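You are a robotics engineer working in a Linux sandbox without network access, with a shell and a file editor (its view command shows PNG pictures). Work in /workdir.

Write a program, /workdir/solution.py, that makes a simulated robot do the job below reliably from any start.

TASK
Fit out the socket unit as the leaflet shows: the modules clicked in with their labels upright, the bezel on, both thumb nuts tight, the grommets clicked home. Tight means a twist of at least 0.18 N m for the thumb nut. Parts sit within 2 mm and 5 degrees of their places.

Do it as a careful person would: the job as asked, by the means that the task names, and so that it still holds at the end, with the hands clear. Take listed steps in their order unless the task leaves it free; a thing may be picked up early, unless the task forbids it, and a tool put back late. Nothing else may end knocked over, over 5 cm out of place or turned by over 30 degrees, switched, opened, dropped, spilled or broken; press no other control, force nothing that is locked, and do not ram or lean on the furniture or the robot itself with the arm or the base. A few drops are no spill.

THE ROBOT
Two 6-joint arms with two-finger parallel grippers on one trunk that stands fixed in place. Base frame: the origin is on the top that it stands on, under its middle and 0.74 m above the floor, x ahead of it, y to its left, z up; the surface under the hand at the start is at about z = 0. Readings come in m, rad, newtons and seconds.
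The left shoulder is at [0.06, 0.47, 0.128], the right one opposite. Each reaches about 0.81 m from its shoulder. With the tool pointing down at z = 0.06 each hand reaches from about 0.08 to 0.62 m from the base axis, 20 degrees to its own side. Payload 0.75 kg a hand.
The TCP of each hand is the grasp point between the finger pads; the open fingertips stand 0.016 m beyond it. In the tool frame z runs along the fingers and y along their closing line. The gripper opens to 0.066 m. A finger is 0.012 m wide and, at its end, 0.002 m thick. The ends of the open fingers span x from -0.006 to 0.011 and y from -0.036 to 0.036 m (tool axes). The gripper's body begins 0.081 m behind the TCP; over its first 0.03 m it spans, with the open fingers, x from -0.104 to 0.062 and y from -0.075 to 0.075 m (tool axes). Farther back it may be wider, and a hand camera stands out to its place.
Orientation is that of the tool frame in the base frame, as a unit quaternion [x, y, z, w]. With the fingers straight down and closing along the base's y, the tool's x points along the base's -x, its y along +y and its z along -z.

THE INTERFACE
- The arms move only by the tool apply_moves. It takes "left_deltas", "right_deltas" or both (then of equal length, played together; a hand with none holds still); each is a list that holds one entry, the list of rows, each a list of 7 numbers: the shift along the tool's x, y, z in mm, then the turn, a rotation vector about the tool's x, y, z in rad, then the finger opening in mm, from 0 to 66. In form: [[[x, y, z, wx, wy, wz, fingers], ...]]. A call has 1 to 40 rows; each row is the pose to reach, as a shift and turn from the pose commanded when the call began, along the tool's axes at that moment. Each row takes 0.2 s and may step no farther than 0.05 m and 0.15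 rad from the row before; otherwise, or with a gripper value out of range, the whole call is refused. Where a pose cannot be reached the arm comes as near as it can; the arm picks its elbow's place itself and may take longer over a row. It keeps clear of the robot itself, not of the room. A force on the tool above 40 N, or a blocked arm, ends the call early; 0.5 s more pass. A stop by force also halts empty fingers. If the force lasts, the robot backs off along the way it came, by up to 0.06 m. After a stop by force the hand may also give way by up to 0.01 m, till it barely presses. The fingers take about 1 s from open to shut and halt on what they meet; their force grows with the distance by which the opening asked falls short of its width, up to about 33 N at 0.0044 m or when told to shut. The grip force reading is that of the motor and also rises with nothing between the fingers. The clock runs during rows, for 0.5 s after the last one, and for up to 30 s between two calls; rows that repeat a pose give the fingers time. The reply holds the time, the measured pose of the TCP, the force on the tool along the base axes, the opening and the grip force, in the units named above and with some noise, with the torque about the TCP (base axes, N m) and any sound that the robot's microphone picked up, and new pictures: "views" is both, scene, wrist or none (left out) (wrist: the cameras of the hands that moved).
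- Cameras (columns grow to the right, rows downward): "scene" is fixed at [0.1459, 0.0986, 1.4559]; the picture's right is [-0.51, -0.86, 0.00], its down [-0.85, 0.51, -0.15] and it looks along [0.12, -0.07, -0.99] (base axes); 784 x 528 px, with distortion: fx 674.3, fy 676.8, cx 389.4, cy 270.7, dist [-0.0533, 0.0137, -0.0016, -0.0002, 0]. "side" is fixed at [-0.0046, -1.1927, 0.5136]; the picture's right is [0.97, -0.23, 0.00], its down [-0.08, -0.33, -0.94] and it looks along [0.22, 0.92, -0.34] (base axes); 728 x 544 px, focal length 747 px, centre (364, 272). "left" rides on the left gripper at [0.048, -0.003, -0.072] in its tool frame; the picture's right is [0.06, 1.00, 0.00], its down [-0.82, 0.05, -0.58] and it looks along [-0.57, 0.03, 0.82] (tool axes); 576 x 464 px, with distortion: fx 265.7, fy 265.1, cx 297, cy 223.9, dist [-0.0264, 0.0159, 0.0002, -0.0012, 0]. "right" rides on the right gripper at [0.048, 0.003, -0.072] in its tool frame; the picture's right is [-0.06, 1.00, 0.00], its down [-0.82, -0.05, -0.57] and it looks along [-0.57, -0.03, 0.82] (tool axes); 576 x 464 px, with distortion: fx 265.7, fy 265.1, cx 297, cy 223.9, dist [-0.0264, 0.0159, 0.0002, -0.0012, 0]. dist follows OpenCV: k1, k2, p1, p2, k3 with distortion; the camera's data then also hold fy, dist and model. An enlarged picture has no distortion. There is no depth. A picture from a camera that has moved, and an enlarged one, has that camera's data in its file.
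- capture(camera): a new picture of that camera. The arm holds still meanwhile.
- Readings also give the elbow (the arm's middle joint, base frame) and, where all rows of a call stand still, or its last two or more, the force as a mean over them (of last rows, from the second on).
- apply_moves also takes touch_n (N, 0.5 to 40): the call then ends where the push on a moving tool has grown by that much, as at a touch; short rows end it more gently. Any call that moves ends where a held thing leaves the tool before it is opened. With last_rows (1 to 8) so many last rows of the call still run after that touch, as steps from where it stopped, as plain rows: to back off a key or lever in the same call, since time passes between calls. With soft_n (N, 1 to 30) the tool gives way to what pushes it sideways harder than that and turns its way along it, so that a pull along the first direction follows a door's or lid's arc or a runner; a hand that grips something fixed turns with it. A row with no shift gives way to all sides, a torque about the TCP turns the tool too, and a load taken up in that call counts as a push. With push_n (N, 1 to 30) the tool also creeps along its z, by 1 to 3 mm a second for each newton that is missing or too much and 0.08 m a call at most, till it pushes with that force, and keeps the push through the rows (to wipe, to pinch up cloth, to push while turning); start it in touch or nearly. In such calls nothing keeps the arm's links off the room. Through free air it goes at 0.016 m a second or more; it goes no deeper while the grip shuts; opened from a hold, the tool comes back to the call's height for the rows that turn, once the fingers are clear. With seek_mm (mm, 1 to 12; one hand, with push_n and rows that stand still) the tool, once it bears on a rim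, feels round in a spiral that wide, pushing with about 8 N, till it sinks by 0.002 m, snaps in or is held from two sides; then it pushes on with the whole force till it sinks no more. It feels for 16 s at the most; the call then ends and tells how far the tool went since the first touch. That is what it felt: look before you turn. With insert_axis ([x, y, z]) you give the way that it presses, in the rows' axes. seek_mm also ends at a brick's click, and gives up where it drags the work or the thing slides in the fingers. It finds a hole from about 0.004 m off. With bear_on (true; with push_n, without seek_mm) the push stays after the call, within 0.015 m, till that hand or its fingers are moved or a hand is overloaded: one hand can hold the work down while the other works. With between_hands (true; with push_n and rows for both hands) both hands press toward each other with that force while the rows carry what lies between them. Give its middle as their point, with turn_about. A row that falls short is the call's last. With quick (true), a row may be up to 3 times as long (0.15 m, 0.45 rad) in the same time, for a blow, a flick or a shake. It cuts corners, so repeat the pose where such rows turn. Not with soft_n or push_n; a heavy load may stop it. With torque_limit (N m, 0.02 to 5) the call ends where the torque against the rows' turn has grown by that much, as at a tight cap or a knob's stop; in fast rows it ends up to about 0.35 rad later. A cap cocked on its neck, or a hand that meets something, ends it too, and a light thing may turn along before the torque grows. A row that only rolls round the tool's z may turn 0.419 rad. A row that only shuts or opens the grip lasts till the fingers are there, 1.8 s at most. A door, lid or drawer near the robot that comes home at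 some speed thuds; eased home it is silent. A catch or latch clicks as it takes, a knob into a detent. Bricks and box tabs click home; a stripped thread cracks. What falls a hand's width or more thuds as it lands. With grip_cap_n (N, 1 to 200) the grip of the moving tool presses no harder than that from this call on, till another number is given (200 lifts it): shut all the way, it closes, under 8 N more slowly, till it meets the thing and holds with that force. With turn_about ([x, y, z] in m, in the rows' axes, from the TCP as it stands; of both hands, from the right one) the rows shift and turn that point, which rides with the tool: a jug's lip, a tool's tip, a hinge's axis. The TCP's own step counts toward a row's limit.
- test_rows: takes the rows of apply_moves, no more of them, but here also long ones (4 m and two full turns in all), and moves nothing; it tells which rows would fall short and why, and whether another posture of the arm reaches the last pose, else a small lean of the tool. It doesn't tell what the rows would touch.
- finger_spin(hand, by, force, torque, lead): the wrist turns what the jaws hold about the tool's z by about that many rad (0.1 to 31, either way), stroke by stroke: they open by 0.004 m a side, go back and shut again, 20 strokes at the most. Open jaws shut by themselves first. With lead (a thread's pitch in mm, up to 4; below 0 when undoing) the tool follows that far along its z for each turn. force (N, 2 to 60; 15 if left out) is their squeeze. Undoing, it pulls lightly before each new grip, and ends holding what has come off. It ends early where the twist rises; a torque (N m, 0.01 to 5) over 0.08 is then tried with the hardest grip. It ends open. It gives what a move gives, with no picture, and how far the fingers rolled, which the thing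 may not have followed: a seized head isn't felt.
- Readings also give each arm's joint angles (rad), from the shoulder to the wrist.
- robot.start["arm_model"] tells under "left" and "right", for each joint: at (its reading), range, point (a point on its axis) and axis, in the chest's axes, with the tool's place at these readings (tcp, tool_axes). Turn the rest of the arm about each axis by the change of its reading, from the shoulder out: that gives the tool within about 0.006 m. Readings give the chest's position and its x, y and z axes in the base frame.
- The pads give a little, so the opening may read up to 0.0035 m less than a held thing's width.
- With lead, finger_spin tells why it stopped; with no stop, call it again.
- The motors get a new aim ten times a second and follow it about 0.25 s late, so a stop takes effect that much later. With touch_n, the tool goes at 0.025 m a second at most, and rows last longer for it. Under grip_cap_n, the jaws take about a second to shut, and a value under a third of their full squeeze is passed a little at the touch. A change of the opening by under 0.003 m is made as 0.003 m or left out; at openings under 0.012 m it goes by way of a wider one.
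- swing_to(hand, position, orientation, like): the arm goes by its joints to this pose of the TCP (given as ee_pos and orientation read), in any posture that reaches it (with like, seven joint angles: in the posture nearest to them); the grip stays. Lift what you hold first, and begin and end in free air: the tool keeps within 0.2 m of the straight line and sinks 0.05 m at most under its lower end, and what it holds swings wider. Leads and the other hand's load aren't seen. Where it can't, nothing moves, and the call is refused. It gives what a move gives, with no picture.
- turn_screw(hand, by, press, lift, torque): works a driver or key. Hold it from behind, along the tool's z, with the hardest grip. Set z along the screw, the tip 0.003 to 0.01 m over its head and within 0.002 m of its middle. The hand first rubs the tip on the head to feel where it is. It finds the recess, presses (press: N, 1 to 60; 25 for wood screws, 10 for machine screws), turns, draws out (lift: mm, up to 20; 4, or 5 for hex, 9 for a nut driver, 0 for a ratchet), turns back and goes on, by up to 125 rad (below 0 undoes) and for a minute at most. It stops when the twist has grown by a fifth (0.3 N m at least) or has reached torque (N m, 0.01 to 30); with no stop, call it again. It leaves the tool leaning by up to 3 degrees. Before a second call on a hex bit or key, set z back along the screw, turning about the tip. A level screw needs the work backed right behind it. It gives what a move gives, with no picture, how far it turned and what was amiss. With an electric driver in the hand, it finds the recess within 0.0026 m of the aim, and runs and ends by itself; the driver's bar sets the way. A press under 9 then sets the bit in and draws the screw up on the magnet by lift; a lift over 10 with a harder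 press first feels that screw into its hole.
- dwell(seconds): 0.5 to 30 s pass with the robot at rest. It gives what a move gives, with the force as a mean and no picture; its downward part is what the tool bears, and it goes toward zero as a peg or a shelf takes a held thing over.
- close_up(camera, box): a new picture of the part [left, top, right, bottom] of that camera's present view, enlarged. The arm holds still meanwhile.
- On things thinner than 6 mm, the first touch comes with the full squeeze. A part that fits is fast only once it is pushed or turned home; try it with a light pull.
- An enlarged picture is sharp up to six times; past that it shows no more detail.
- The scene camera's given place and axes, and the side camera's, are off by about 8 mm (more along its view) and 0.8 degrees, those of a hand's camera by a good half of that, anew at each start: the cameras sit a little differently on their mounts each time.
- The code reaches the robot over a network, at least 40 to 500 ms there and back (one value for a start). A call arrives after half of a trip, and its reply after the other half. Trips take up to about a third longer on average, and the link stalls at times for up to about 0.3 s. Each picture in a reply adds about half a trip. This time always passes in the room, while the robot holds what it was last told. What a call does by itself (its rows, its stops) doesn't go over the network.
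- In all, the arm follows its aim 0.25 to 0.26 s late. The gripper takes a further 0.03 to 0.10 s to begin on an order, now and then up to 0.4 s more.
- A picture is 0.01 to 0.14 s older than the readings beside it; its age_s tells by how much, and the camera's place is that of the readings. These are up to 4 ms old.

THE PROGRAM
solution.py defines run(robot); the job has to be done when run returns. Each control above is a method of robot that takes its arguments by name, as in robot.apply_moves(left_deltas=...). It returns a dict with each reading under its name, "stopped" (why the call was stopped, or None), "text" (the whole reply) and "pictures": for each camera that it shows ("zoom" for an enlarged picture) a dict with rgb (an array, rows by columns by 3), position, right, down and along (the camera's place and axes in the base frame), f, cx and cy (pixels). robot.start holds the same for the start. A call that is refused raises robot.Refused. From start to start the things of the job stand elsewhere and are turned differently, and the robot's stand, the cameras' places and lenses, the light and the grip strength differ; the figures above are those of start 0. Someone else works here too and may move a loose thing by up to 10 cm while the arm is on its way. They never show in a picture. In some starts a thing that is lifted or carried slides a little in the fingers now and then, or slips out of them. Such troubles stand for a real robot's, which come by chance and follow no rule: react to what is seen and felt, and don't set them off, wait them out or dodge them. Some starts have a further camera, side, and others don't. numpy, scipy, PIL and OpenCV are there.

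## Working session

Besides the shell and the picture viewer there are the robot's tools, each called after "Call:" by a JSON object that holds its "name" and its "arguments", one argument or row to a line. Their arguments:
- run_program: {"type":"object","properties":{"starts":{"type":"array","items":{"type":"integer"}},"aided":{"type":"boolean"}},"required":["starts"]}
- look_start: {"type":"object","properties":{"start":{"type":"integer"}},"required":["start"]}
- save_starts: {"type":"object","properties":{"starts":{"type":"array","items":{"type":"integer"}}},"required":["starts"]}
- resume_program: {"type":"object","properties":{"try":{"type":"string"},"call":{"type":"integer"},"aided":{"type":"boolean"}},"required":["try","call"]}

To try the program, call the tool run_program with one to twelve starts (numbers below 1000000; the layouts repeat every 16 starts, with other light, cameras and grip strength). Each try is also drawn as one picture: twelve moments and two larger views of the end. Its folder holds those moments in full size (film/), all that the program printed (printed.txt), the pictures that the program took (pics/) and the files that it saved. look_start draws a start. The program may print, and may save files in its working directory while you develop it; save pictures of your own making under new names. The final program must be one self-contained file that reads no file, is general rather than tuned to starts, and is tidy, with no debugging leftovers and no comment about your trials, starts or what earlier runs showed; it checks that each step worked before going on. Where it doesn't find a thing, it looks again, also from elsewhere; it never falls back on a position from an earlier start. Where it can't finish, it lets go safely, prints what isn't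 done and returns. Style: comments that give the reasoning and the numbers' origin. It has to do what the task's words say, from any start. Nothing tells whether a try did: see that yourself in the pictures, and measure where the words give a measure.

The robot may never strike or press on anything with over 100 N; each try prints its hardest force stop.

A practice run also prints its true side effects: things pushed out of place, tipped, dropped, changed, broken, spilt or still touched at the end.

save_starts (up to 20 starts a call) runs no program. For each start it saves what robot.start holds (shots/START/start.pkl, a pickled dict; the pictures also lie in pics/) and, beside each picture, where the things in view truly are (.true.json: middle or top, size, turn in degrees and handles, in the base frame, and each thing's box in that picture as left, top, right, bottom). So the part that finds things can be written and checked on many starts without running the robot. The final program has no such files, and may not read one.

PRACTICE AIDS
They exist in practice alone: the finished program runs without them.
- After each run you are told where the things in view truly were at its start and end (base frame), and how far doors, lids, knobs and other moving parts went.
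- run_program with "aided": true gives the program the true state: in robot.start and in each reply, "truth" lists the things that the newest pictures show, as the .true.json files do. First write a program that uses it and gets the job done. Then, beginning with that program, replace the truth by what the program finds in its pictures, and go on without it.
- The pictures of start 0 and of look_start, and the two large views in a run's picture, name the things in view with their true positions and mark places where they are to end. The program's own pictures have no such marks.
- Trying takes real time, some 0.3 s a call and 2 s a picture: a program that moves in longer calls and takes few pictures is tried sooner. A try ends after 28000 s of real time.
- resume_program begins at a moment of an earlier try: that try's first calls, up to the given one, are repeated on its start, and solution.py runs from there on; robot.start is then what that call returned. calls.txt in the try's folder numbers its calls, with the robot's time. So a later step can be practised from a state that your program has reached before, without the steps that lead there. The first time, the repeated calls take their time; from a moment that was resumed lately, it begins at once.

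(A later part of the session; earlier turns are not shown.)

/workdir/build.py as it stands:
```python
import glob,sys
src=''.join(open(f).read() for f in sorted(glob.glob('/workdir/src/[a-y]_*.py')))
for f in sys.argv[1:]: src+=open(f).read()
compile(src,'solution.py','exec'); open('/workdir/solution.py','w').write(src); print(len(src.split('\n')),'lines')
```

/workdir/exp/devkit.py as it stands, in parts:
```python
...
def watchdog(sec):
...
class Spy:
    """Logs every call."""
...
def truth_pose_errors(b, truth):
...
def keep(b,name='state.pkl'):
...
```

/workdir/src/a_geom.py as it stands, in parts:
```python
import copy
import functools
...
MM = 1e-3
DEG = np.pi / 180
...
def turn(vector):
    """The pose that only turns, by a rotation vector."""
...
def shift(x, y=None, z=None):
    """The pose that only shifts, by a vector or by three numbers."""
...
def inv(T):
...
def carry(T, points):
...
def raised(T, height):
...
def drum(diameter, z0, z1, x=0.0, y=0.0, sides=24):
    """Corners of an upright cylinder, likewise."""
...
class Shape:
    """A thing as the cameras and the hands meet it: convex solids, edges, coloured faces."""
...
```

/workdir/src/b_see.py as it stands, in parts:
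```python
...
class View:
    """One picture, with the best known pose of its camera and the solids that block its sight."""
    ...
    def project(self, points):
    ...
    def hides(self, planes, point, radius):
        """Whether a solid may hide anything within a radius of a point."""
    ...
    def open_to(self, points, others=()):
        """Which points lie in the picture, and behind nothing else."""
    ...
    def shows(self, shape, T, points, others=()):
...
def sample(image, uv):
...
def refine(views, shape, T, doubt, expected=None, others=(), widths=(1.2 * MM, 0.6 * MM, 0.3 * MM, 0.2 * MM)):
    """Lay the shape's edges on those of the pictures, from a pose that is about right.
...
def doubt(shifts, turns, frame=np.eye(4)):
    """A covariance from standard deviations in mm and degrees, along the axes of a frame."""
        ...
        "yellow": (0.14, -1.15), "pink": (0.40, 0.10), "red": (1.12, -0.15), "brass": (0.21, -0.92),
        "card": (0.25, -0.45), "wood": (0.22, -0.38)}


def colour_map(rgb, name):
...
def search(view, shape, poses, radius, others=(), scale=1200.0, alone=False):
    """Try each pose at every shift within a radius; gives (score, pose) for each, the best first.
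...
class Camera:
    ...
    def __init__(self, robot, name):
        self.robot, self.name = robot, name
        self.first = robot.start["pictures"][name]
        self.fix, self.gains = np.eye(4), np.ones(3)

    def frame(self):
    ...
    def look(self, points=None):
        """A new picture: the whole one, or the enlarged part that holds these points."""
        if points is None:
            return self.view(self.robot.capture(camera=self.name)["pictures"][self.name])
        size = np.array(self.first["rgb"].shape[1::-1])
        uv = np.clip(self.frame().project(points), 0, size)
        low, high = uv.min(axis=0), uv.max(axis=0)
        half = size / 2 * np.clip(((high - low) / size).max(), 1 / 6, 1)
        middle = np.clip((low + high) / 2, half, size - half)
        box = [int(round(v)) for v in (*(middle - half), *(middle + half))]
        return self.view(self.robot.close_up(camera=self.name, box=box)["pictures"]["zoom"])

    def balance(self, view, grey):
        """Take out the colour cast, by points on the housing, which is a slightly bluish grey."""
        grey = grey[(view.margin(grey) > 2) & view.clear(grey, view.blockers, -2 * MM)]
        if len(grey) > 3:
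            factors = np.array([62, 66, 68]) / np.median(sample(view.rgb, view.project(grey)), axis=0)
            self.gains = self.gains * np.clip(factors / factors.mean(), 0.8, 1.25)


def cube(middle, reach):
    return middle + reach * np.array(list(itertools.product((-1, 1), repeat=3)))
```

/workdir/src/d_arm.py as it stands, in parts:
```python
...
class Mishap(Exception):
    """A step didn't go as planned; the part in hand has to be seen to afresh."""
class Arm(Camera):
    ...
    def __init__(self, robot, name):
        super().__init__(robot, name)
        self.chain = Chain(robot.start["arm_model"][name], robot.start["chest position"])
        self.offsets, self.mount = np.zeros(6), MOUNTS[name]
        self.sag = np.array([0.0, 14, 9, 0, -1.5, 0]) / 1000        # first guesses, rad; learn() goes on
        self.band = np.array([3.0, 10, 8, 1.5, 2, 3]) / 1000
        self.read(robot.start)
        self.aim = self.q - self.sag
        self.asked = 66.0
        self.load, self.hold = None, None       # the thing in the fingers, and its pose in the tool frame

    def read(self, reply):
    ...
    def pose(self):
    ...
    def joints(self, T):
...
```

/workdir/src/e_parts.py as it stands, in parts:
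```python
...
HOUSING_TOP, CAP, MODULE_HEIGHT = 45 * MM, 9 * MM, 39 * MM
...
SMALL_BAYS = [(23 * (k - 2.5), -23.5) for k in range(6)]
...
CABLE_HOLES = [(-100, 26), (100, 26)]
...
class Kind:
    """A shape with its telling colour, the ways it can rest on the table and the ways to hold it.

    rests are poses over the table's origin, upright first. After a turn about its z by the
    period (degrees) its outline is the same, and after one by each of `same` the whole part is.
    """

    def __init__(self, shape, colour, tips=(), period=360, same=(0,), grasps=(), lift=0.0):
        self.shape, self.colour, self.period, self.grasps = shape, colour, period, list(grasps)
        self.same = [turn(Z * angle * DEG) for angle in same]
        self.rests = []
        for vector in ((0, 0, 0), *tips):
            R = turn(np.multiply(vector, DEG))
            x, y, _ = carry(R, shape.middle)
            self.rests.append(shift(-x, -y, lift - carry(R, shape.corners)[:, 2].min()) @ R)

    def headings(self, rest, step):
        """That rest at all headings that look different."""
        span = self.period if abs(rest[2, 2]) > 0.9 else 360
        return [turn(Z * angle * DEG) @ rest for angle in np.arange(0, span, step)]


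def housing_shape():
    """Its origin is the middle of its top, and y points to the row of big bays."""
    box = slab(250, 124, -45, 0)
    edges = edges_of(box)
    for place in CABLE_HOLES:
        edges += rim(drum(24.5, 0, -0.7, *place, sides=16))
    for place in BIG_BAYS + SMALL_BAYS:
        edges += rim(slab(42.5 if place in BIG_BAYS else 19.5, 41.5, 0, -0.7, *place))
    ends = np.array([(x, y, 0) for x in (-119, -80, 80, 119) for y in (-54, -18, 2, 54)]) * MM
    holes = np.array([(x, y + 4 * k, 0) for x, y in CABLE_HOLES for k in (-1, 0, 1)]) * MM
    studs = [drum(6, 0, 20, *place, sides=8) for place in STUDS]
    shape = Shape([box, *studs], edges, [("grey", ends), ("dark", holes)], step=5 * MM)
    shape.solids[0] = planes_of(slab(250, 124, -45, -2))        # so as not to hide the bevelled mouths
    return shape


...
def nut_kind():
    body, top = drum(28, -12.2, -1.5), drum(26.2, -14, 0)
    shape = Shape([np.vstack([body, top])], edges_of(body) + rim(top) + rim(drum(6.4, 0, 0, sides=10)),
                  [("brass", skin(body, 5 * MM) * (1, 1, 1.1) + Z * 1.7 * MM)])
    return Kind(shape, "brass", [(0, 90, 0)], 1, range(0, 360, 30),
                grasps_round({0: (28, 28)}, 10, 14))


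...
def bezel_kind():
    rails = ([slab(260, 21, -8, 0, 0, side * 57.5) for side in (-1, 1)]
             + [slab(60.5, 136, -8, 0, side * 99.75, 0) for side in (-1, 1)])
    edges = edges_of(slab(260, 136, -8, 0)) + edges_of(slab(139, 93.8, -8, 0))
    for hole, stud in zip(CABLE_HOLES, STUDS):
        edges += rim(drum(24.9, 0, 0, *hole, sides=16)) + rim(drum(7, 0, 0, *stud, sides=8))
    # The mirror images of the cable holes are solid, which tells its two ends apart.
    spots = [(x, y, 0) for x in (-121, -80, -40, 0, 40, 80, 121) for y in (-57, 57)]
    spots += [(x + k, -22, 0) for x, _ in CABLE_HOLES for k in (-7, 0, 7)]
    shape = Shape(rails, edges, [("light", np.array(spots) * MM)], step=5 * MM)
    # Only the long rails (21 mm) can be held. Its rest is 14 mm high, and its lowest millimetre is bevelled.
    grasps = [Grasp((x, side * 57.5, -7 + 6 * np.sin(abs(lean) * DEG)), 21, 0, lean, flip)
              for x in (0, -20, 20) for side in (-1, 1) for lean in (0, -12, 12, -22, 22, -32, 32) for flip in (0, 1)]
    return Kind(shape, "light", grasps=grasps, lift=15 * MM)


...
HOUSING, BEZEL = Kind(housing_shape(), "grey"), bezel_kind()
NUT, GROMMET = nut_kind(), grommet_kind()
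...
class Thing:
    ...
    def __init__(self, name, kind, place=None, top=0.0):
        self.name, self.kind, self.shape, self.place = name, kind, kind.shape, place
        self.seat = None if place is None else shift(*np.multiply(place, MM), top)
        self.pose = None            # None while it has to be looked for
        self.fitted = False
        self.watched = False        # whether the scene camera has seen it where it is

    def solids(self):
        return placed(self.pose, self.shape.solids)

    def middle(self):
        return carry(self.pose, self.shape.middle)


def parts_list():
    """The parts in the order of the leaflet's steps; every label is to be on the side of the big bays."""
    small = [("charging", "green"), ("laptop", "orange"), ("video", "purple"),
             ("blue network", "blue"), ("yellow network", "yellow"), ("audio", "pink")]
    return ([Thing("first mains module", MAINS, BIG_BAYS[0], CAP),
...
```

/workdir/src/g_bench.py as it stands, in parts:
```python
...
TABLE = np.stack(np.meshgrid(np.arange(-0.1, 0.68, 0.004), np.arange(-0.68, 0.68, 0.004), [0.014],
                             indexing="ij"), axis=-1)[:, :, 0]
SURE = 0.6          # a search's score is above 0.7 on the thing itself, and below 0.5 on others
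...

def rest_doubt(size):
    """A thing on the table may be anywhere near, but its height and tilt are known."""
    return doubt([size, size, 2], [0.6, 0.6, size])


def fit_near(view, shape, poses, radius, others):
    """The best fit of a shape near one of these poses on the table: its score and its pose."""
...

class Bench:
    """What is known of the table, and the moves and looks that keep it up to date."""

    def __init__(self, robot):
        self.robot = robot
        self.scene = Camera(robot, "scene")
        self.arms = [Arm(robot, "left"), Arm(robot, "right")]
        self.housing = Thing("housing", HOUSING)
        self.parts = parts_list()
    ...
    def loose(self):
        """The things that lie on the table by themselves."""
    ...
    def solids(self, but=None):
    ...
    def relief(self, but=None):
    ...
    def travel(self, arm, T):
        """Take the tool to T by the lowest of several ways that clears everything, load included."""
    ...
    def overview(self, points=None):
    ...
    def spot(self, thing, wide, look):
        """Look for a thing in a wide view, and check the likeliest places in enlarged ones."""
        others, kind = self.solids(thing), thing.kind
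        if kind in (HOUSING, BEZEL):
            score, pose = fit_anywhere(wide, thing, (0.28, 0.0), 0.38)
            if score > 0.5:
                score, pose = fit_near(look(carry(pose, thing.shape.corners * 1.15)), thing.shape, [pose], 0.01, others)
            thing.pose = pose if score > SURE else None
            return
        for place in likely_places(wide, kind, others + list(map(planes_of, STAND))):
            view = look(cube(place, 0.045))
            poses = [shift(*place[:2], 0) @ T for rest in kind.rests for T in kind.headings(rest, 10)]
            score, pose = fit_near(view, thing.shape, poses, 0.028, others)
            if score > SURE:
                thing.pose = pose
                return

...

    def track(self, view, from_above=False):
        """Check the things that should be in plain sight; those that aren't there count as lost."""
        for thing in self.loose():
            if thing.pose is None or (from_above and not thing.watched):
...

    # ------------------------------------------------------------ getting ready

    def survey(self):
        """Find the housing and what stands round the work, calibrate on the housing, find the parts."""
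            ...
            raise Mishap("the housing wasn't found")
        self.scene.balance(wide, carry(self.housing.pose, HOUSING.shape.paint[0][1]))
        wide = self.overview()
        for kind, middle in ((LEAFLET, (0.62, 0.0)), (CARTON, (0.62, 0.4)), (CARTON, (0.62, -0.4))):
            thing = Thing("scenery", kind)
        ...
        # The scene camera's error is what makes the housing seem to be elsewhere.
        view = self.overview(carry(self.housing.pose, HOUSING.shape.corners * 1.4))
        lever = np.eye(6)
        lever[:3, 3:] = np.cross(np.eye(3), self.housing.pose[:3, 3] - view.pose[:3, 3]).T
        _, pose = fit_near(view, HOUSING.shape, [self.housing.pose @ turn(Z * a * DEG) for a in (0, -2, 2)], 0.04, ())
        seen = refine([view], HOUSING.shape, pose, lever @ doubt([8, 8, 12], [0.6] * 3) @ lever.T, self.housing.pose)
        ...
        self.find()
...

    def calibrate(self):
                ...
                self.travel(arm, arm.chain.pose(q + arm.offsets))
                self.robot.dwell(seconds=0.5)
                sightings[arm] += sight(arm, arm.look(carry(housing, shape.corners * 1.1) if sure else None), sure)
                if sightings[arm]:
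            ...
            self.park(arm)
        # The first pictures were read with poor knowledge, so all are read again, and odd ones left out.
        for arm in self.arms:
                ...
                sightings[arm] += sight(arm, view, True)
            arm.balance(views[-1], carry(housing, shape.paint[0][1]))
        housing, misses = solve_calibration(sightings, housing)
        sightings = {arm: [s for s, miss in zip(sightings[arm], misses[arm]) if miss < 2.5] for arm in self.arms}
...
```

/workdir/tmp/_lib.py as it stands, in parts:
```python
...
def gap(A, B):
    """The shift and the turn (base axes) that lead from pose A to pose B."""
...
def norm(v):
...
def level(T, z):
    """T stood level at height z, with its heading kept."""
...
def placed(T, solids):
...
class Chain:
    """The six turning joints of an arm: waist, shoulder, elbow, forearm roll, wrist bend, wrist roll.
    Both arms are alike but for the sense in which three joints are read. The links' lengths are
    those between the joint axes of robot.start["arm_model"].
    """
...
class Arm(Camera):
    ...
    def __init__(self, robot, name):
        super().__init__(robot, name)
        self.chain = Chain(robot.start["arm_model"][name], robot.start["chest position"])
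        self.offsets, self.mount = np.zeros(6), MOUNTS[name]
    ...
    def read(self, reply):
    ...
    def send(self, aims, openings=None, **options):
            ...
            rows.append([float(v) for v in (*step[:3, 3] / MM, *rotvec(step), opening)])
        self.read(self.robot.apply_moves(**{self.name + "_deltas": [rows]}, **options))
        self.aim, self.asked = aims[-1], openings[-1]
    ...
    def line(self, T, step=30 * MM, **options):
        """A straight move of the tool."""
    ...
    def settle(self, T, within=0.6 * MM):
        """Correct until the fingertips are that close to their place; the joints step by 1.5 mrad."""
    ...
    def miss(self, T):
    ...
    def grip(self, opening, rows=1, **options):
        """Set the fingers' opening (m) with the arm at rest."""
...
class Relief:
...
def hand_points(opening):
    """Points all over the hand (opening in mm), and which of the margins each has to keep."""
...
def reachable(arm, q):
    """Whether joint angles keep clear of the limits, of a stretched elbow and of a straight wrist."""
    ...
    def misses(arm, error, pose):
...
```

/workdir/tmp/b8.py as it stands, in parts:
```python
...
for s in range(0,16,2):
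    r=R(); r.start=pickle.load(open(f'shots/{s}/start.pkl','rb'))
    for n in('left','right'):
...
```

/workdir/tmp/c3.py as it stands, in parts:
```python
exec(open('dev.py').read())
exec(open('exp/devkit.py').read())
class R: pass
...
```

View /workdir/tmp/m1.png

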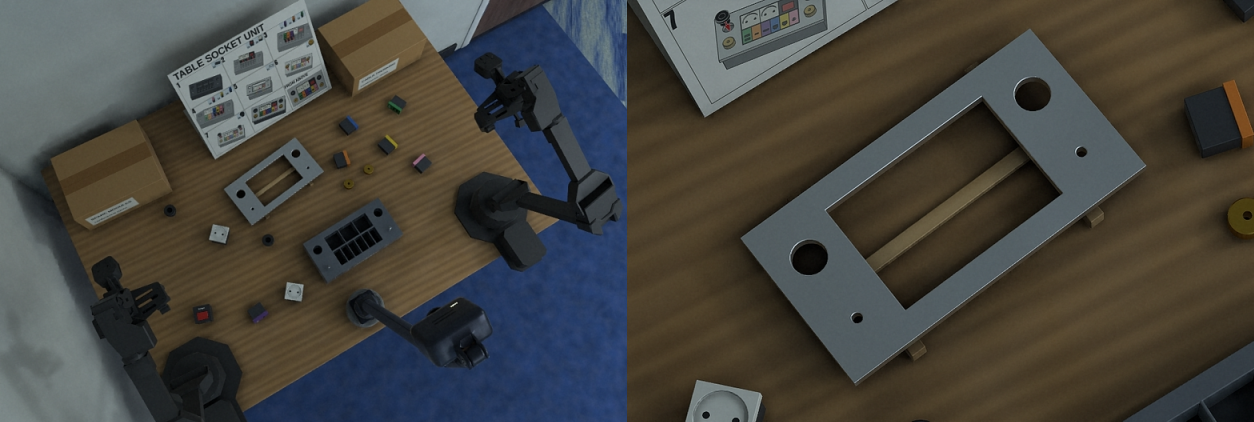

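```bash
cd /workdir; cat > tmp/d2.py <<'E'
exec(open('dev.py').read())
for s in (16,20):
    L=pickle.load(open(f'runs/007_start{s}/log.pkl','rb'))
    out=[]
    for a,b in zip(L,L[1:]):
        if a[0]=='apply_moves' and b[0]=='dwell':
            h=[k for k in a[1] if 'deltas' in k][0].split('_')[0]
            out.append('%d:%.1f'%(len(a[1][h+'_deltas'][0]),1000*norm(np.subtract(a[2][h+'_ee_pos'],b[2][h+'_ee_pos']))))
    print(out)
    print([ (len(l[1][[k for k in l[1] if 'deltas' in k][0]][0]),round(l[3],1),round(l[2]['t']-p[2].get('t',0),1)) for p,l in zip(L,L[1:]) if l[0]=='apply_moves'][:20])
print(L[5][2]['text'])
r=pickle.load(open('shots/0/start.pkl','rb')); c=Chain(r['arm_model']['left'],r['chest position']); print(c.limits)
for s in range(16):
    r=pickle.load(open(f'shots/{s}/start.pkl','rb')); v=View(r['pictures']['scene']); w=sample(v.rgb,v.project(TABLE[35:150,80:260])).reshape(-1,3).astype(float)
    w=w[(w[:,0]>w[:,2]*1.15)]; m=np.median(w,axis=0); print(m,m/m[1],end=' | ')
    for h in ('left','right'):
        w=r['pictures'][h]['rgb'].reshape(-1,3).astype(float); w=w[(w[:,0]>w[:,2]*1.2)&(w[:,1]>25)]; m=np.median(w,axis=0); print(m[1],m/m[1],end=' ')
    print()
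E
timeout 100 python tmp/d2.py
```

```text
['7:0.4', '21:0.2', '13:0.6', '9:0.7', '13:0.4', '1:0.8', '20:0.4', '24:1.0', '8:0.3', '21:0.3', '6:0.9', '24:0.5', '15:0.4', '23:0.4', '20:0.4', '1:0.2', '8:0.2', '9:0.2']
[(24, 2.5, 16.9), (24, 1.5, 5.4), (7, 0.7, 2.1), (21, 1.4, 31.8), (24, 1.6, 39.5), (13, 1.1, 3.3), (9, 0.8, 47.0), (24, 1.4, 54.3), (13, 1.1, 3.4), (24, 1.4, 64.7), (1, 0.5, 0.9), (20, 1.2, 71.8), (24, 1.5, 78.9), (24, 1.6, 5.5), (24, 1.4, 91.5), (8, 0.9, 2.3), (24, 1.4, 100.9), (24, 1.9, 5.4), (2, 0.4, 1.3), (24, 1.5, 5.7)]
['12:0.2', '17:0.4', '14:0.6', '16:0.2', '5:0.2', '18:0.5', '1:0.3', '9:0.1', '15:0.5', '9:0.2', '17:0.4', '21:0.1', '11:0.2', '10:0.2', '4:0.5', '13:0.1', '8:0.3', '6:0.4']
[(24, 2.2, 16.7), (24, 1.7, 5.5), (12, 1.0, 3.0), (17, 1.1, 31.3), (24, 1.4, 38.9), (24, 1.7, 5.4), (14, 1.2, 3.5), (24, 1.3, 54.8), (16, 1.3, 3.8), (24, 1.5, 65.6), (5, 0.7, 1.7), (24, 1.5, 74.2), (18, 1.2, 4.3), (24, 1.4, 85.5), (1, 0.4, 0.8), (24, 1.5, 93.3), (9, 0.9, 2.5), (15, 1.1, 101.1), (24, 1.4, 108.1), (24, 1.7, 5.5)]
t: 16.7
left_ee_pos: [0.2882, 0.2993, 0.3337]
left_orientation: [-0.332, 0.934, -0.01, -0.135]
left_contact_force: [-6.8, 2.6, -7.5]
left_moment: [0.11, -0.01, 0.01]
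left_gripper_width: 0.066
left_grasp_force: 0.0
left_joint angles: [0.494, -0.098, 0.0, 1.351, 0.241, 2.046, 1.271]
left_elbow: [0.0861, 0.456, 0.4319]
right_ee_pos: [0.2055, -0.4514, 0.3313]
right_orientation: [-0.002, 1.0, 0.002, 0.005]
right_contact_force: [1.3, 0.5, 2.3]
right_moment: [0.0, -0.1, 0.0]
right_gripper_width: 0.066
right_grasp_force: 0.1
right_joint angles: [0.124, -0.627, 0.0, 1.766, 0.003, 1.993, 0.12]
right_elbow: [-0.0669, -0.486, 0.406]
left joints allow a turn about the tool's z of: [4.189, -1.745]
chest position: [0.0, -0.0001, 0.128]
chest axes: [[1.0, 0.0, 0.0], [0.0, 1.0, 0.0], [0.0, 0.0, 1.0]]
[[-3.05  3.05]
 [-1.82  1.22]
 [ 0.03  3.11]
 [-3.05  3.05]
 [-1.83  2.2 ]
 [-3.05  3.05]]
[95. 74. 48.] [1.28 1.   0.65] | 70.0 [1.24 1.   0.64] 76.0 [1.32 1.   0.63] 
[85. 65. 40.] [1.31 1.   0.62] | 72.0 [1.31 1.   0.62] 76.0 [1.32 1.   0.63] 
[78. 62. 39.] [1.26 1.   0.63] | 69.0 [1.28 1.   0.62] 63.0 [1.29 1.   0.62] 
[89. 67. 41.] [1.33 1.   0.61] | 77.0 [1.23 1.   0.65] 84.0 [1.26 1.   0.64] 
[89. 68. 41.] [1.31 1.   0.6 ] | 71.0 [1.35 1.   0.58] 74.0 [1.38 1.   0.57] 
[80. 63. 38.] [1.27 1.   0.6 ] | 69.0 [1.3  1.   0.61] 83.0 [1.27 1.   0.63] 
[89. 68. 46.] [1.31 1.   0.68] | 67.0 [1.34 1.   0.66] 69.0 [1.35 1.   0.65] 
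[89. 63. 37.] [1.41 1.   0.59] | 67.0 [1.22 1.   0.66] 83.0 [1.28 1.   0.64] 
[90. 68. 42.] [1.32 1.   0.62] | 81.0 [1.31 1.   0.62] 76.0 [1.38 1.   0.61] 
[96. 76. 48.] [1.26 1.   0.63] | 73.0 [1.29 1.   0.63] 91.0 [1.34 1.   0.62] 
[78. 61. 38.] [1.28 1.   0.62] | 67.0 [1.3  1.   0.64] 71.0 [1.34 1.   0.63] 
[111.  82.  52.] [1.35 1.   0.63] | 79.0 [1.34 1.   0.62] 85.0 [1.35 1.   0.6 ] 
[98. 78. 51.] [1.26 1.   0.65] | 87.0 [1.29 1.   0.66] 91.0 [1.21 1.   0.67] 
[90. 74. 48.] [1.22 1.   0.65] | 78.0 [1.33 1.   0.64] 115.0 [1.35 1.   0.63] 
[99. 75. 46.] [1.32 1.   0.61] | 80.0 [1.26 1.   0.64] 76.0 [1.28 1.   0.62] 
[96. 74. 47.] [1.3  1.   0.64] | 71.0 [1.28 1.   0.66] 74.0 [1.2  1.   0.66] 
```

```bash
cd /workdir; python - <<'E'
def sub(f,*pairs):
    s=open(f).read()
    for a,b in zip(pairs[::2],pairs[1::2]):
        assert a in s,(f,a); s=s.replace(a,b)
    open(f,'w').write(s)
open('ed.py','w').write('''def sub(f,*pairs):
    s=open(f).read()
    for a,b in zip(pairs[::2],pairs[1::2]):
        assert a in s,(f,a); s=s.replace(a,b)
    open(f,'w').write(s)
def between(f,a,b,new):
    s=open(f).read(); i=s.index(a); j=s.index(b,i) if b else len(s); open(f,'w').write(s[:i]+new+s[j:])
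''')
exec(open('ed.py').read())
sub('src/b_see.py','''        self.fix, self.gains = np.eye(4), np.ones(3)
''','''        self.fix = np.eye(4)
        # Each camera has its own cast and brightness; the table's wood, which all see at first, evens them out.
        pixels = self.first["rgb"].reshape(-1, 3).astype(float)
        wood = pixels[(pixels[:, 0] > 1.2 * pixels[:, 2]) & (pixels[:, 1] > 25)]
        self.gains = np.clip(WOOD / np.median(wood, axis=0), 0.6, 1.5) if len(wood) > 1000 else 1.0
''','''"wood": (0.22, -0.38)}
''','''"wood": (0.22, -0.38)}
WOOD = np.array([96, 74, 46.5])     # the table's red, green and blue in a usual picture
''')
between('src/b_see.py','    def balance(','def cube(','\n')
s=open('src/b_see.py').read().replace('["pictures"]["zoom"])\n\n\n\ndef cube','["pictures"]["zoom"])\n\n\ndef cube'); open('src/b_see.py','w').write(s)
sub('src/e_parts.py','''    holes = np.array([(x, y + 4 * k, 0) for x, y in CABLE_HOLES for k in (-1, 0, 1)]) * MM
''','''    holes = np.array([(x, y + 4 * k, 0) for x, y in CABLE_HOLES + SMALL_BAYS for k in (-1, 0, 1)]) * MM
''',
'''    shape = Shape(rails, edges, [("light", np.array(spots) * MM)], step=5 * MM)
''','''    shape = Shape(rails, edges, [("light", np.array(spots) * MM)], step=5 * MM)
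''',
'''    def __init__(self, shape, colour, tips=(), period=360, same=(0,), grasps=(), lift=0.0):
        self.shape, self.colour, self.period, self.grasps = shape, colour, period, list(grasps)
''','''    def __init__(self, shape, colour, tips=(), period=360, same=(0,), grasps=(), lift=0.0, entry=0.0):
        self.shape, self.colour, self.period, self.grasps = shape, colour, period, list(grasps)
        self.entry = entry
''',
'''    period (degrees) its outline is the same, and after one by each of `same` the whole part is.
''','''    period (degrees) its outline is the same, and after one by each of `same` the whole part is.
    entry is how far above its seat it first meets its bay, hole or stud.
''',
'''    def headings(self''','''    def rested(self, T):
        """The nearest pose in which it would truly rest on the table."""
        rest = max(self.rests, key=lambda rest: rest[2, :3] @ T[2, :3])
        M = T[:3, :3] @ rest[:3, :3].T
        x, y, _ = carry(T, self.shape.middle)
        return shift(x, y, 0) @ turn(Z * np.arctan2(M[1, 0] - M[0, 1], M[0, 0] + M[1, 1])) @ rest

    def headings(self''',
"8, 39))","8, 39), entry=30 * MM)","10, 14))","10, 14), entry=11 * MM)","8, 28))","8, 28), entry=20 * MM)","lift=15 * MM)","lift=15 * MM, entry=19 * MM)",
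'''        self.watched = False        # whether the scene camera has seen it where it is
''','''        self.watched = False        # whether the scene camera has seen it where it is
        self.read = False           # whether its face has told which way round it is
''')
sub('src/g_bench.py','''        self.scene.balance(wide, carry(self.housing.pose, HOUSING.shape.paint[0][1]))
        wide = self.overview()
''','','''                self.robot.dwell(seconds=0.5)
''','','''            arm.balance(views[-1], carry(housing, shape.paint[0][1]))
''','')
between('src/g_bench.py','def rest_doubt(','class Bench','''def fit_near(view, thing, poses, radius, others):
    """The best fit of a thing near one of these poses on the table: its score and its pose."""
    shape = thing.shape
    size = norm(shape.corners - shape.middle).max()
    scale, alone = np.clip(60 / size, 600, 1800), size < 0.05
    others = [planes for planes in others if view.hides(planes, carry(poses[0], shape.middle), size + radius)]
    best = (0.0, poses[0])
    for _, T in search(view, shape, poses, radius, others, scale, alone)[:3]:
        # It rests on the table, so only a camera's errors make it seem tilted or at another height.
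        T = refine([view], shape, T, doubt([5, 5, 3], [0.6, 0.6, 5]), thing.kind.rested(T), others,
                   widths=np.array([2, 1.2, 0.6, 0.3, 0.2]) * MM).pose
        best = max([best, *search(view, shape, [T], 0.0, others, scale, alone)], key=lambda result: result[0])
    return best


def swivelled(thing, pose, angles):
    """A pose turned by each of some angles (degrees) about the upright through the thing's middle."""
    middle = carry(pose, thing.shape.middle)
    return [shift(middle) @ turn(Z * a * DEG) @ shift(-middle) @ pose for a in angles]


def fit_anywhere(view, thing, middle, radius, others=()):
    """A large thing, looked for at all headings within a radius of a point."""
    poses = [shift(*middle, 0) @ T for T in thing.kind.headings(thing.kind.rests[0], 5)]
    poses = [T for T in poses if view.shows(thing.shape, T, thing.shape.points).sum() > 0.3 * len(thing.shape.points)]
    found = search(view, thing.shape, poses, radius, scale=300) if poses else []
    return max((fit_near(view, thing, swivelled(thing, T, (0, -3, 3)), 0.025, others) for _, T in found[:4]),
               key=lambda result: result[0], default=(0.0, None))


''')
sub('src/g_bench.py',"1.15)), thing.shape, [pose]","1.15)), thing, [pose]","fit_near(view, thing.shape, poses, 0.028","fit_near(view, thing, poses, 0.028",
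"fit_near(view, HOUSING.shape, [self.housing.pose @ turn(Z * a * DEG) for a in (0, -2, 2)], 0.04, ())","fit_near(view, self.housing, swivelled(self.housing, self.housing.pose, (0, -2, 2)), 0.04, ())",
'''        others, kind = self.solids(thing), thing.kind
''','''        others, kind = self.solids(thing), thing.kind
        thing.read = False
''')
between('src/g_bench.py','    def track(','    # ------------------------------------------------------------ getting ready','''    def undisturbed(self):
        """Whether all that the scene camera can see is still in its place; what isn't counts as lost."""
        wide = self.overview()
        for thing in self.loose():
            if thing.pose is None or not thing.watched:
                continue
            shape, others = thing.shape, self.solids(thing)
            around = carry(thing.pose, (shape.points - shape.middle) * 1.3 + shape.middle)
            if wide.open_to(around).mean() < 0.9:
                continue
            if fit_near(wide, thing, [thing.pose], 0.012, others)[0] < SURE:
                view = self.overview(cube(thing.middle(), 0.02 + norm(shape.corners - shape.middle).max()))
                if fit_near(view, thing, swivelled(thing, thing.pose, (0, -5, 5)), 0.012, others)[0] < SURE - 0.1:
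                    thing.pose = None
        return all(thing.pose is not None for thing in self.loose() if thing.watched)

''')
open('src/h_plan.py','w').write('''

# ---------------------------------------------------------------- which hand, which grasp, by which way

HOVER = 55 * MM             # over a grasp, so that the fingertips and their load pass over all loose parts
GAPE = 14 * MM              # how much wider than a part the fingers open round it
REGRASP = 3.0               # the cost of setting a part down to take it anew; an awkward grasp costs 1 to 2


def awkwardness(arm, relief, tools, opening):
    """A cost for each of some poses of the tool: infinite where the arm can't come down to it."""
    q = arm.joints(tools)
    costs = np.full(len(tools), np.inf)
    able = np.flatnonzero(reachable(arm, q) & reachable(arm, arm.joints(raised(tools, HOVER))))
    points, ranks = hand_points(round(min(opening / MM, 66)))
    for chunk in np.array_split(able, 1 + len(able) // 500):
        spare = relief.spare(tools[chunk], points, ranks)
        chunk, spare = chunk[spare > 0], spare[spare > 0]
        cramped = relief.spare(tools[chunk], points, ranks + 1) < np.minimum(spare, 0.01) - 0.014
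        _, _, elbow, forearm, bend, roll = q[chunk].T
        costs[chunk] = (0.6 * (1 + tools[chunk, 2, 2]) + 0.8 * cramped + np.maximum(0.5 - spare / 0.008, 0)
                        + 0.15 * forearm ** 2 + 0.02 * roll ** 2 + 2 * np.maximum(np.abs(roll) - 2.7, 0)
                        + 2 * np.maximum(0.9 - elbow, 0) + 2 * np.maximum(elbow - 2.7, 0)
                        + 2 * np.maximum(0.6 - bend, 0))
    return costs


class Plan:
    """The cheapest way to bring a part to its seat, if need be by free spots where it is taken anew.

    A module that lies on its side has to be stood up in that way, and a part that the housing's
    nearer arm can't reach is passed on. Tables of costs run over poses, arms and grasps.
    """

    def __init__(self, bench, part):
        self.arms, self.part, self.kind = bench.arms, part, part.kind
        self.relief, self.housing = bench.relief(but=part), bench.housing.pose

    def costs(self, poses, grasps, same, gape=GAPE):
        """The table of costs, and for each entry which of the turns in `same` gives it."""
        tools = np.array(poses)[:, None, None] @ np.array(same)[:, None] @ np.array([g.pose for g in grasps])
        # The fingers close level, and the hand comes from at least 25 degrees above the table.
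        fair = (np.abs(tools[..., 2, 1]) < 0.2) & (tools[..., 2, 2] < -0.42)
        widths = np.array([g.width for g in grasps])
        table = np.full((len(self.arms), *fair.shape), np.inf)
        for (arm, costs), width in itertools.product(zip(self.arms, table), set(widths)):
            chosen = fair & (widths == width)
            if chosen.any():
                costs[chosen] = awkwardness(arm, self.relief, tools[chosen], width + gape)
        return np.swapaxes(table.min(axis=2), 0, 1), np.swapaxes(table.argmin(axis=2), 0, 1)

    def seats(self):
        """While its face hasn't been read, a part may as well be the other way round."""
        same = self.kind.same
        return same if self.part.read or len(same) > 1 else [np.eye(4), turn(Z * np.pi)]

    def finishing(self, grasps):
        """The cost of fitting it from each grasp; it is let go before the fingers meet its neighbours."""
        lift = min(14 * MM, self.kind.entry - 9 * MM)
        costs, which = self.costs([raised(self.housing @ self.part.seat, lift)], grasps, self.seats(), 8 * MM)
        lean = np.abs([g.lean for g in grasps])
        return np.where(lean > (0 if self.kind is NUT else 32), np.inf, costs[0] + lean / 25), which[0]

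    def spots(self, rests):
        """Poses on the table with free room round them."""
        size = norm((self.part.shape.corners - self.part.shape.middle)[:, :2]).max()
        places = np.array([shift(x, y, 0.01) for x in np.arange(0.1, 0.52, 0.05) for y in np.arange(-0.4, 0.41, 0.05)])
        disc = np.vstack([drum(2 * size / MM * share, 0, 0)[:24] for share in (0.3, 0.6, 0.8, 1)])
        places = places[self.relief.spare(places, disc, 3) > 0]
        return [raised(place, -0.01) @ turn(Z * angle * DEG) @ rest for place in places for rest in rests
                for angle in range(0, 1 if self.kind.period == 1 and abs(rest[2, 2]) > 0.9 else 360, 30)]

    def outlooks(self):
        """Ever fuller answers to what is left to pay from each grasp and from each spot."""
        held = self.finishing(self.kind.grasps)[0]
        yield held, [], np.zeros(0)
        for rests in (self.kind.rests[:1], self.kind.rests):
            spots = self.spots(rests)
            if spots:
                costs = self.costs(spots, self.kind.grasps, self.kind.same)[0]
                # The arms are best known near the housing, and the way on from there is short.
                costs += 1.5 * norm(np.array(spots)[:, :2, 3] - self.housing[:2, 3])[:, None, None]
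                for _ in range(3):
                    lying = REGRASP + (costs + held).min(axis=(1, 2))
                    held = np.minimum(held, (costs + lying[:, None, None]).min(axis=0))
                yield held, spots, lying

    def taking(self):
        """The arm, the grasp and the tool's pose with which to take the part."""
        costs, which = (table[0] for table in self.costs([self.part.pose], self.kind.grasps, self.kind.same))
        for (held, _, _), good in zip(self.outlooks(), (REGRASP, 1e3, 1e3)):
            total = costs + held + [[self.part.tried[arm, g] for g in self.kind.grasps] for arm in self.arms]
            a, g = np.unravel_index(total.argmin(), total.shape)
            if total[a, g] < good:
                grasp = self.kind.grasps[g]
                return self.arms[a], grasp, self.part.pose @ self.kind.same[which[a, g]] @ grasp.pose
        raise Mishap(f"no way was found to take the {self.part.name} to its place")

    def bringing(self, arm):
        """Where the arm is to bring what it holds: a turn of its seat, or else None and a spot."""
        grasp, a = copy.copy(arm.grasp), self.arms.index(arm)
        grasp.pose = inv(arm.hold)
        direct, which = (table[a, 0] for table in self.finishing([grasp]))
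        direct = direct if self.part.read else np.inf
        for _, spots, lying in self.outlooks() if direct > REGRASP else ():
            if spots:
                costs, turns = (table[:, a, 0] for table in self.costs(spots, [grasp], self.kind.same))
                k = (costs + lying).argmin()
                if costs[k] + lying[k] < direct:
                    return None, spots[k] @ self.kind.same[turns[k]]
                if direct < np.inf:
                    break
        if direct == np.inf:
            raise Mishap(f"no place was found for the {self.part.name}")
        return self.kind.same[which], None
''')
sub('src/e_parts.py','''which way round it is
''','''which way round it is
        self.tried = collections.Counter()      # for an arm and a grasp, what their failures add to their cost
''')
sub('src/a_geom.py','import copy','import collections\nimport copy')
sub('src/d_arm.py','''        self.load, self.hold = None, None       # the thing in the fingers, and its pose in the tool frame
''','''        self.load = self.grasp = self.hold = None       # what it holds, how, and its pose in the tool frame
''')
E
grep -n "def raised" -A2 src/a_geom.py
```

```text
65:def raised(T, height):
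66-    return shift(0, 0, height) @ T
67-
```

```bash
cd /workdir; python - <<'E'
exec(open('ed.py').read())
sub('src/e_parts.py','''    def middle(self):
        return carry(self.pose, self.shape.middle)
''','''    def middle(self):
        return carry(self.pose, self.shape.middle)

    def around(self, margin, pose=None):
        """Points that enclose it with a margin, for an enlarged picture."""
        corners = carry(self.pose if pose is None else pose, self.shape.corners)
        return np.vstack([corners + step for step in cube(0, margin)])
''')
sub('src/g_bench.py',"self.overview(cube(thing.middle(), 0.02 + norm(shape.corners - shape.middle).max()))","self.overview(thing.around(0.02))",
"look(carry(pose, thing.shape.corners * 1.15))","look(thing.around(0.02, pose))","self.overview(carry(self.housing.pose, HOUSING.shape.corners * 1.4))","self.overview(self.housing.around(0.04))")
open('src/i_do.py','w').write('''

# ---------------------------------------------------------------- handling the parts

class Fitter(Bench):
    """Takes the parts one by one and fits them."""

    def measure(self, arm, thing):
        """A close look with a hand's camera; the scene camera may have been 15 mm off."""
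        view = arm.look(thing.around(0.015))
        score, pose = fit_near(view, thing, swivelled(thing, thing.pose, range(-8, 9, 4)), 0.02, self.solids(thing))
        if score < SURE - 0.1:
            thing.pose = None
            raise Mishap(f"the {thing.name} isn't where it was")
        thing.pose = pose
        return view

    def take(self, part):
        arm, grasp, tool = Plan(self, part).taking()
        for _ in range(4):
            arm.asked = min((grasp.width + GAPE) / MM, 66)
            self.travel(arm, raised(tool, HOVER))
            if not self.undisturbed():
                raise Mishap("something has been moved")
            before, way = part.pose, inv(part.pose) @ tool
            view = self.measure(arm, part)
            self.read_face(view, part)
            if norm(gap(before, part.pose)[3:]) < 0.3:
                tool = part.pose @ way
                if awkwardness(arm, self.relief(but=part), tool[None], grasp.width + GAPE)[0] < np.inf:
                    break
            arm, grasp, tool = Plan(self, part).taking()
        else:
            raise Mishap(f"the {part.name} can't be taken")
        part.tried[arm, grasp] += 0.3
        arm.line(raised(tool, 0.6 * HOVER))
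        arm.line(tool)
        arm.settle(tool, 1 * MM)
        arm.grip(0)
        arm.load, arm.grasp, arm.hold = part, grasp, inv(grasp.pose)
        if not -5 * MM < arm.opening - grasp.width < 2.5 * MM:
            raise Mishap(f"the fingers missed the {part.name}")
        arm.line(raised(tool, HOVER))
        self.inspect(arm)
        return arm

    def read_face(self, view, part):
        part.read = True

    def inspect(self, arm, view=None):
        """How the part lies in the fingers: the pads set it square, but it can slide and swivel on them."""
        part = arm.load
        view = view or arm.look(part.around(0.01, arm.pose @ arm.hold))
        fit = refine([view], part.shape, view.tool @ arm.hold, doubt([3, 1.5, 3], [0.7, 5, 0.7], view.tool),
                     widths=np.array([2.5, 1.5, 0.8, 0.4, 0.2, 0.2]) * MM)
        if fit.support < 0.3:
            raise Mishap(f"the {part.name} doesn't lie in the fingers as it should")
        arm.hold = inv(view.tool) @ fit.pose

    def release(self, arm, gape=8 * MM):
        part, pose = arm.load, arm.pose @ arm.hold
        arm.load = None
        arm.grip(arm.grasp.width + gape)
        part.pose = pose

    def set_down(self, arm, spot):
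        part = arm.load
        self.travel(arm, raised(spot, HOVER) @ inv(arm.hold))
        self.inspect(arm)
        tool = spot @ inv(arm.hold)
        arm.line(raised(tool, 8 * MM))
        arm.settle(raised(tool, 8 * MM), 1.5 * MM)
        # Aimed 4 mm into the table, the soft arm sets it down with some 4 N, even if the height is a little off.
        arm.line(raised(tool, -4 * MM), step=6 * MM, free=False)
        self.release(arm, GAPE)
        part.pose = part.kind.rested(part.pose)
        arm.line(raised(tool, HOVER))

    def sight(self, arm, place):
        """One picture shows both the part in the fingers and the housing round its place."""
        housing, part = self.housing, arm.load
        view = arm.look(np.vstack([cube(place, 0.04), part.around(0.005, arm.pose @ arm.hold)]))
        self.inspect(arm, view)
        fit = refine([view], housing.shape, housing.pose, doubt([4, 4, 3], [0.6, 0.6, 1.5]), level(housing.pose, HOUSING_TOP),
                     placed(view.tool @ arm.hold, part.shape.solids), np.array([2, 1.2, 0.6, 0.3, 0.2]) * MM)
        if fit.support < 0.35:
            raise Mishap("the housing isn't where it was")
        housing.pose = fit.pose

    def line_up(self, arm, same):
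        """Bring the part to 3 mm over its hole; gives the tool's pose for any height over the seat."""
        part = arm.load

        def tool(lift):
            return self.housing.pose @ raised(part.seat @ same, lift) @ inv(arm.hold)

        entry = part.kind.entry
        self.travel(arm, tool(entry + 30 * MM))
        self.measure_housing(arm)
        for lift in (entry + 13 * MM, entry + 3 * MM):
            for _ in range(3):
                arm.line(tool(lift))
                arm.settle(tool(lift))
                self.sight(arm, (self.housing.pose @ part.seat)[:3, 3])
                if arm.miss(tool(lift)) < 1.2 * MM:
                    break
        arm.settle(tool(entry + 3 * MM), 0.5 * MM)
        return tool

    def measure_housing(self, arm):
        view, housing = arm.look(), self.housing
        self.inspect(arm, view)
        others = placed(view.tool @ arm.hold, arm.load.shape.solids)
        score, pose = fit_near(view, housing, swivelled(housing, housing.pose, (0, -2, 2)), 0.012, others)
        if score < SURE - 0.15:
            housing.pose = None
            raise Mishap("the housing isn't where it was")
        housing.pose = pose
''')
s=open('exp/devkit.py').read()
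s+='''
DBG=dict(n=0,on=True,loud=False)
def snap(view,shape,T,label,others=(),size=320):
    DBG['n']+=1
    v=view.around(carry(T,shape.middle),norm(shape.corners-shape.middle).max()+.005,1e9); sc=size/max(v.rgb.shape)
    im=cv2.resize((255*(v.rgb[...,::-1]/255.)**.7).astype('u1'),None,fx=sc,fy=sc,interpolation=cv2.INTER_AREA if sc<1 else cv2.INTER_CUBIC)
    for u in v.project(carry(T,shape.points[v.shows(shape,T,shape.points,others)])): cv2.circle(im,tuple(np.round(((u+.5)*sc-.5)*8).astype(int).tolist()),7,(0,0,255),-1,cv2.LINE_AA,3)
    cv2.putText(im,'%d %s'%(DBG['n'],label),(2,14),0,.45,(255,255,255)); cv2.imwrite('dbg%03d.jpg'%DBG['n'],im)
_refine,_fit_near=refine,fit_near
def refine(views,shape,T,doubt,expected=None,others=(),*a,**k):
    fit=_refine(views,shape,T,doubt,expected,others,*a,**k); who=sys._getframe(1).f_code.co_name
    if who not in('fit_near','sight_housing','survey') and DBG['on']:
        snap(views[0],shape,fit.pose,'%s %.2f'%(who,fit.support),others)
        if DBG['loud']: print('   ',DBG['n'],who,'%.2f'%fit.support,gap(T,fit.pose)*np.r_[[1000]*3,[57.3]*3])
    return fit
def fit_near(view,thing,poses,radius,others):
    r=_fit_near(view,thing,poses,radius,others); who=sys._getframe(1).f_code.co_name
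    if who not in('undisturbed','<genexpr>','spot') or (who=='undisturbed' and r[0]<SURE):
        snap(view,thing.shape,r[1],'%s %.2f'%(who,r[0]),others)
        if DBG['loud']: print('   ',DBG['n'],who,thing.name,'%.2f'%r[0],gap(thing.pose,r[1])*np.r_[[1000]*3,[57.3]*3])
    return r
def sound(r):
    return ' '.join(l for l in r['text'].split('\\n') if not re.match(r'(left|right)[_ ]|chest|t:|truth|picture',l))[:300]
'''
open('exp/devkit.py','w').write(s)
E
cat > exp/e2.py <<'E'
def run(robot):
    watchdog(600); robot=Spy(robot); t0=time.time(); c0=time.process_time()
    b=Fitter(robot); b.survey(); keep(b)
    tr=robot.start['truth']+robot.capture(camera='scene')['truth']
    t=[t for t in tr if 'housing' in t['name']][0]; Ht=shift(*t['centre'][:2],.045)@turn(Z*t['yaw']*DEG)
    print('H err',gap(Ht,b.housing.pose)[[0,1,5]]*1000,'miss',[np.round(m,1) for m in b.misses.values()],'scenery',len(b.scenery))
    print('err',truth_pose_errors(b,tr), 'calls',len(robot.log)-1)
    for p in b.parts:
        t0=time.process_time()
        try:
            a,g,T=Plan(b,p).taking(); print(p.name[:9],a.name[0],g.yaw,g.lean,g.flip,'%.1fs'%(time.process_time()-t0),end=' | ')
        except Exception as e: print(p.name,repr(e))
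E
python build.py exp/devkit.py exp/e2.py
```

```text
1636 lines
```

Call:
{"name": "run_program", "arguments": {
  "starts": [16,19],
  "aided": true
}}

```text
start 16: the program ran to its end; ended at 226 s after 84 calls; force stops 0; side effects: none; picture: runs/008_start16/film.png
truly, at the start (base frame, m): socket unit housing middle [0.206, -0.048, 0.033], turned 140.0 degrees; bezel middle [0.458, 0.002, 0.019], turned -80.0 degrees; mains socket module middle [0.275, 0.257, 0.02], turned -133.0 degrees; mains socket module middle [0.38, 0.399, 0.02], turned -103.0 degrees; switch module middle [0.354, 0.246, 0.02], turned 59.0 degrees; charging module middle [0.387, -0.336, 0.011], turned -89.0 degrees; laptop module middle [0.476, -0.189, 0.011], turned 85.0 degrees; video module middle [0.458, 0.206, 0.011], turned -99.0 degrees; network module middle [0.241, -0.355, 0.011], turned 166.0 degrees; network module middle [0.248, -0.265, 0.011], turned -1.0 degrees; audio module middle [0.463, -0.319, 0.011], turned -67.0 degrees; thumb nut middle [0.127, -0.274, 0.007], turned 79.0 degrees; cable grommet middle [0.527, 0.295, 0.014], turned -19.0 degrees; thumb nut middle [0.42, -0.388, 0.007], turned 173.0 degrees; cable grommet middle [0.294, 0.121, 0.014], turned 79.0 degrees; bezel rest middle [0.458, 0.002, 0.007], turned -80.0 degrees
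truly, at the end (base frame, m): socket unit housing middle [0.206, -0.048, 0.033], turned 140.0 degrees; bezel middle [0.458, 0.002, 0.019], turned -80.0 degrees; mains socket module middle [0.275, 0.257, 0.02], turned -133.0 degrees; mains socket module middle [0.38, 0.399, 0.02], turned -103.0 degrees; switch module middle [0.354, 0.246, 0.02], turned 59.0 degrees; charging module middle [0.387, -0.336, 0.011], turned -89.0 degrees; laptop module middle [0.476, -0.189, 0.011], turned 85.0 degrees; video module middle [0.458, 0.206, 0.011], turned -99.0 degrees; network module middle [0.241, -0.355, 0.011], turned 166.0 degrees; network module middle [0.248, -0.265, 0.011], turned -1.0 degrees; audio module middle [0.463, -0.319, 0.011], turned -67.0 degrees; thumb nut middle [0.127, -0.274, 0.007], turned 79.0 degrees; cable grommet middle [0.527, 0.295, 0.014], turned -19.0 degrees; thumb nut middle [0.42, -0.388, 0.007], turned 173.0 degrees; cable grommet middle [0.294, 0.121, 0.014], turned 79.0 degrees
H err [-3.69  0.83 -3.33] miss [array([1.7, 1.2, 1.1, 1.8, 0.6, 1.7, 0.9, 0.9, 2.3]), array([1.9, 0.7, 0.4, 1.4, 0.6, 0.9, 1.1, 0.5, 1.5])] scenery 4
err 4 3 1 2 4 6 2 5 5 5 5 7 6 3 1 calls 83
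first mai l 0 12 1 0.1s | second ma l 90 0 0 0.0s | switch mo l 90 0 1 0.0s | charging  r 0 -90 0 1.2s | laptop mo r 0 -57 0 0.2s | video mod l 0 -62 0 0.2s | blue netw r 0 -90 0 1.0s | yellow ne r 0 -62 0 0.3s | audio mod r 0 -62 0 0.4s | bezel r 0 0 1 0.0s | first thu r 0 0 1 0.0s | second th r 0 0 0 0.0s | first gro r 0 -22 0 0.0s | second gr l 0 0 1 0.0s |

start 19: the program ran to its end; ended at 247 s after 103 calls; force stops 0; side effects: none; picture: runs/008_start19/film.png
truly, at the start (base frame, m): socket unit housing middle [0.176, -0.069, 0.033], turned -88.0 degrees; bezel middle [0.443, 0.035, 0.019], turned -82.0 degrees; mains socket module middle [0.377, 0.245, 0.02], turned 48.0 degrees; mains socket module middle [0.133, 0.144, 0.02], turned 52.0 degrees; switch module middle [0.204, 0.386, 0.02], turned -108.0 degrees; charging module middle [0.472, -0.408, 0.011], turned -67.0 degrees; laptop module middle [0.402, -0.168, 0.011], turned 78.0 degrees; video module middle [0.136, 0.256, 0.011], turned 6.0 degrees; network module middle [0.485, -0.242, 0.011], turned 99.0 degrees; network module middle [0.374, -0.31, 0.011], turned 103.0 degrees; audio module middle [0.273, -0.367, 0.011], turned -167.0 degrees; thumb nut middle [0.328, -0.148, 0.007], turned -82.0 degrees; cable grommet middle [0.295, 0.135, 0.014], turned 7.0 degrees; thumb nut middle [0.337, -0.222, 0.007], turned -56.0 degrees; cable grommet middle [0.511, 0.336, 0.014], turned -96.0 degrees; bezel rest middle [0.443, 0.035, 0.007], turned -82.0 degrees
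truly, at the end (base frame, m): socket unit housing middle [0.176, -0.069, 0.033], turned -88.0 degrees; bezel middle [0.443, 0.035, 0.019], turned -82.0 degrees; mains socket module middle [0.377, 0.245, 0.02], turned 48.0 degrees; mains socket module middle [0.133, 0.144, 0.02], turned 52.0 degrees; switch module middle [0.204, 0.386, 0.02], turned -108.0 degrees; charging module middle [0.472, -0.408, 0.011], turned -67.0 degrees; laptop module middle [0.402, -0.168, 0.011], turned 78.0 degrees; video module middle [0.136, 0.256, 0.011], turned 6.0 degrees; network module middle [0.485, -0.242, 0.011], turned 99.0 degrees; network module middle [0.374, -0.31, 0.011], turned 103.0 degrees; audio module middle [0.273, -0.367, 0.011], turned -167.0 degrees; thumb nut middle [0.328, -0.148, 0.007], turned -82.0 degrees; cable grommet middle [0.295, 0.135, 0.014], turned 7.0 degrees; thumb nut middle [0.337, -0.222, 0.007], turned -56.0 degrees; cable grommet middle [0.511, 0.336, 0.014], turned -96.0 degrees
H err [4.18 0.   8.26] miss [array([1.7, 1.3, 1.2, 1.4, 2.1, 2.2, 1.6, 1.3]), array([0.9, 1.1, 1. , 1.9, 1.4, 1.2, 1.5, 1.1, 0.9])] scenery 4
err 4 2 2 2 7 4 2 7 6 6 3 4 5 2 3 calls 102
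first mai l 90 0 0 0.0s | second ma l 0 0 1 0.0s | switch mo l 0 -12 0 0.0s | charging  r 0 -90 1 1.3s | laptop mo r 0 -57 0 0.4s | video mod l 0 -48 0 0.5s | blue netw r 0 -90 1 1.2s | yellow ne r 0 -90 1 1.3s | audio mod r 0 -62 0 0.5s | bezel l 0 0 0 0.0s | first thu r 0 0 0 0.0s | second th r 0 0 1 0.0s | first gro l 0 0 1 0.0s | second gr r 0 -22 0 0.0s |
```

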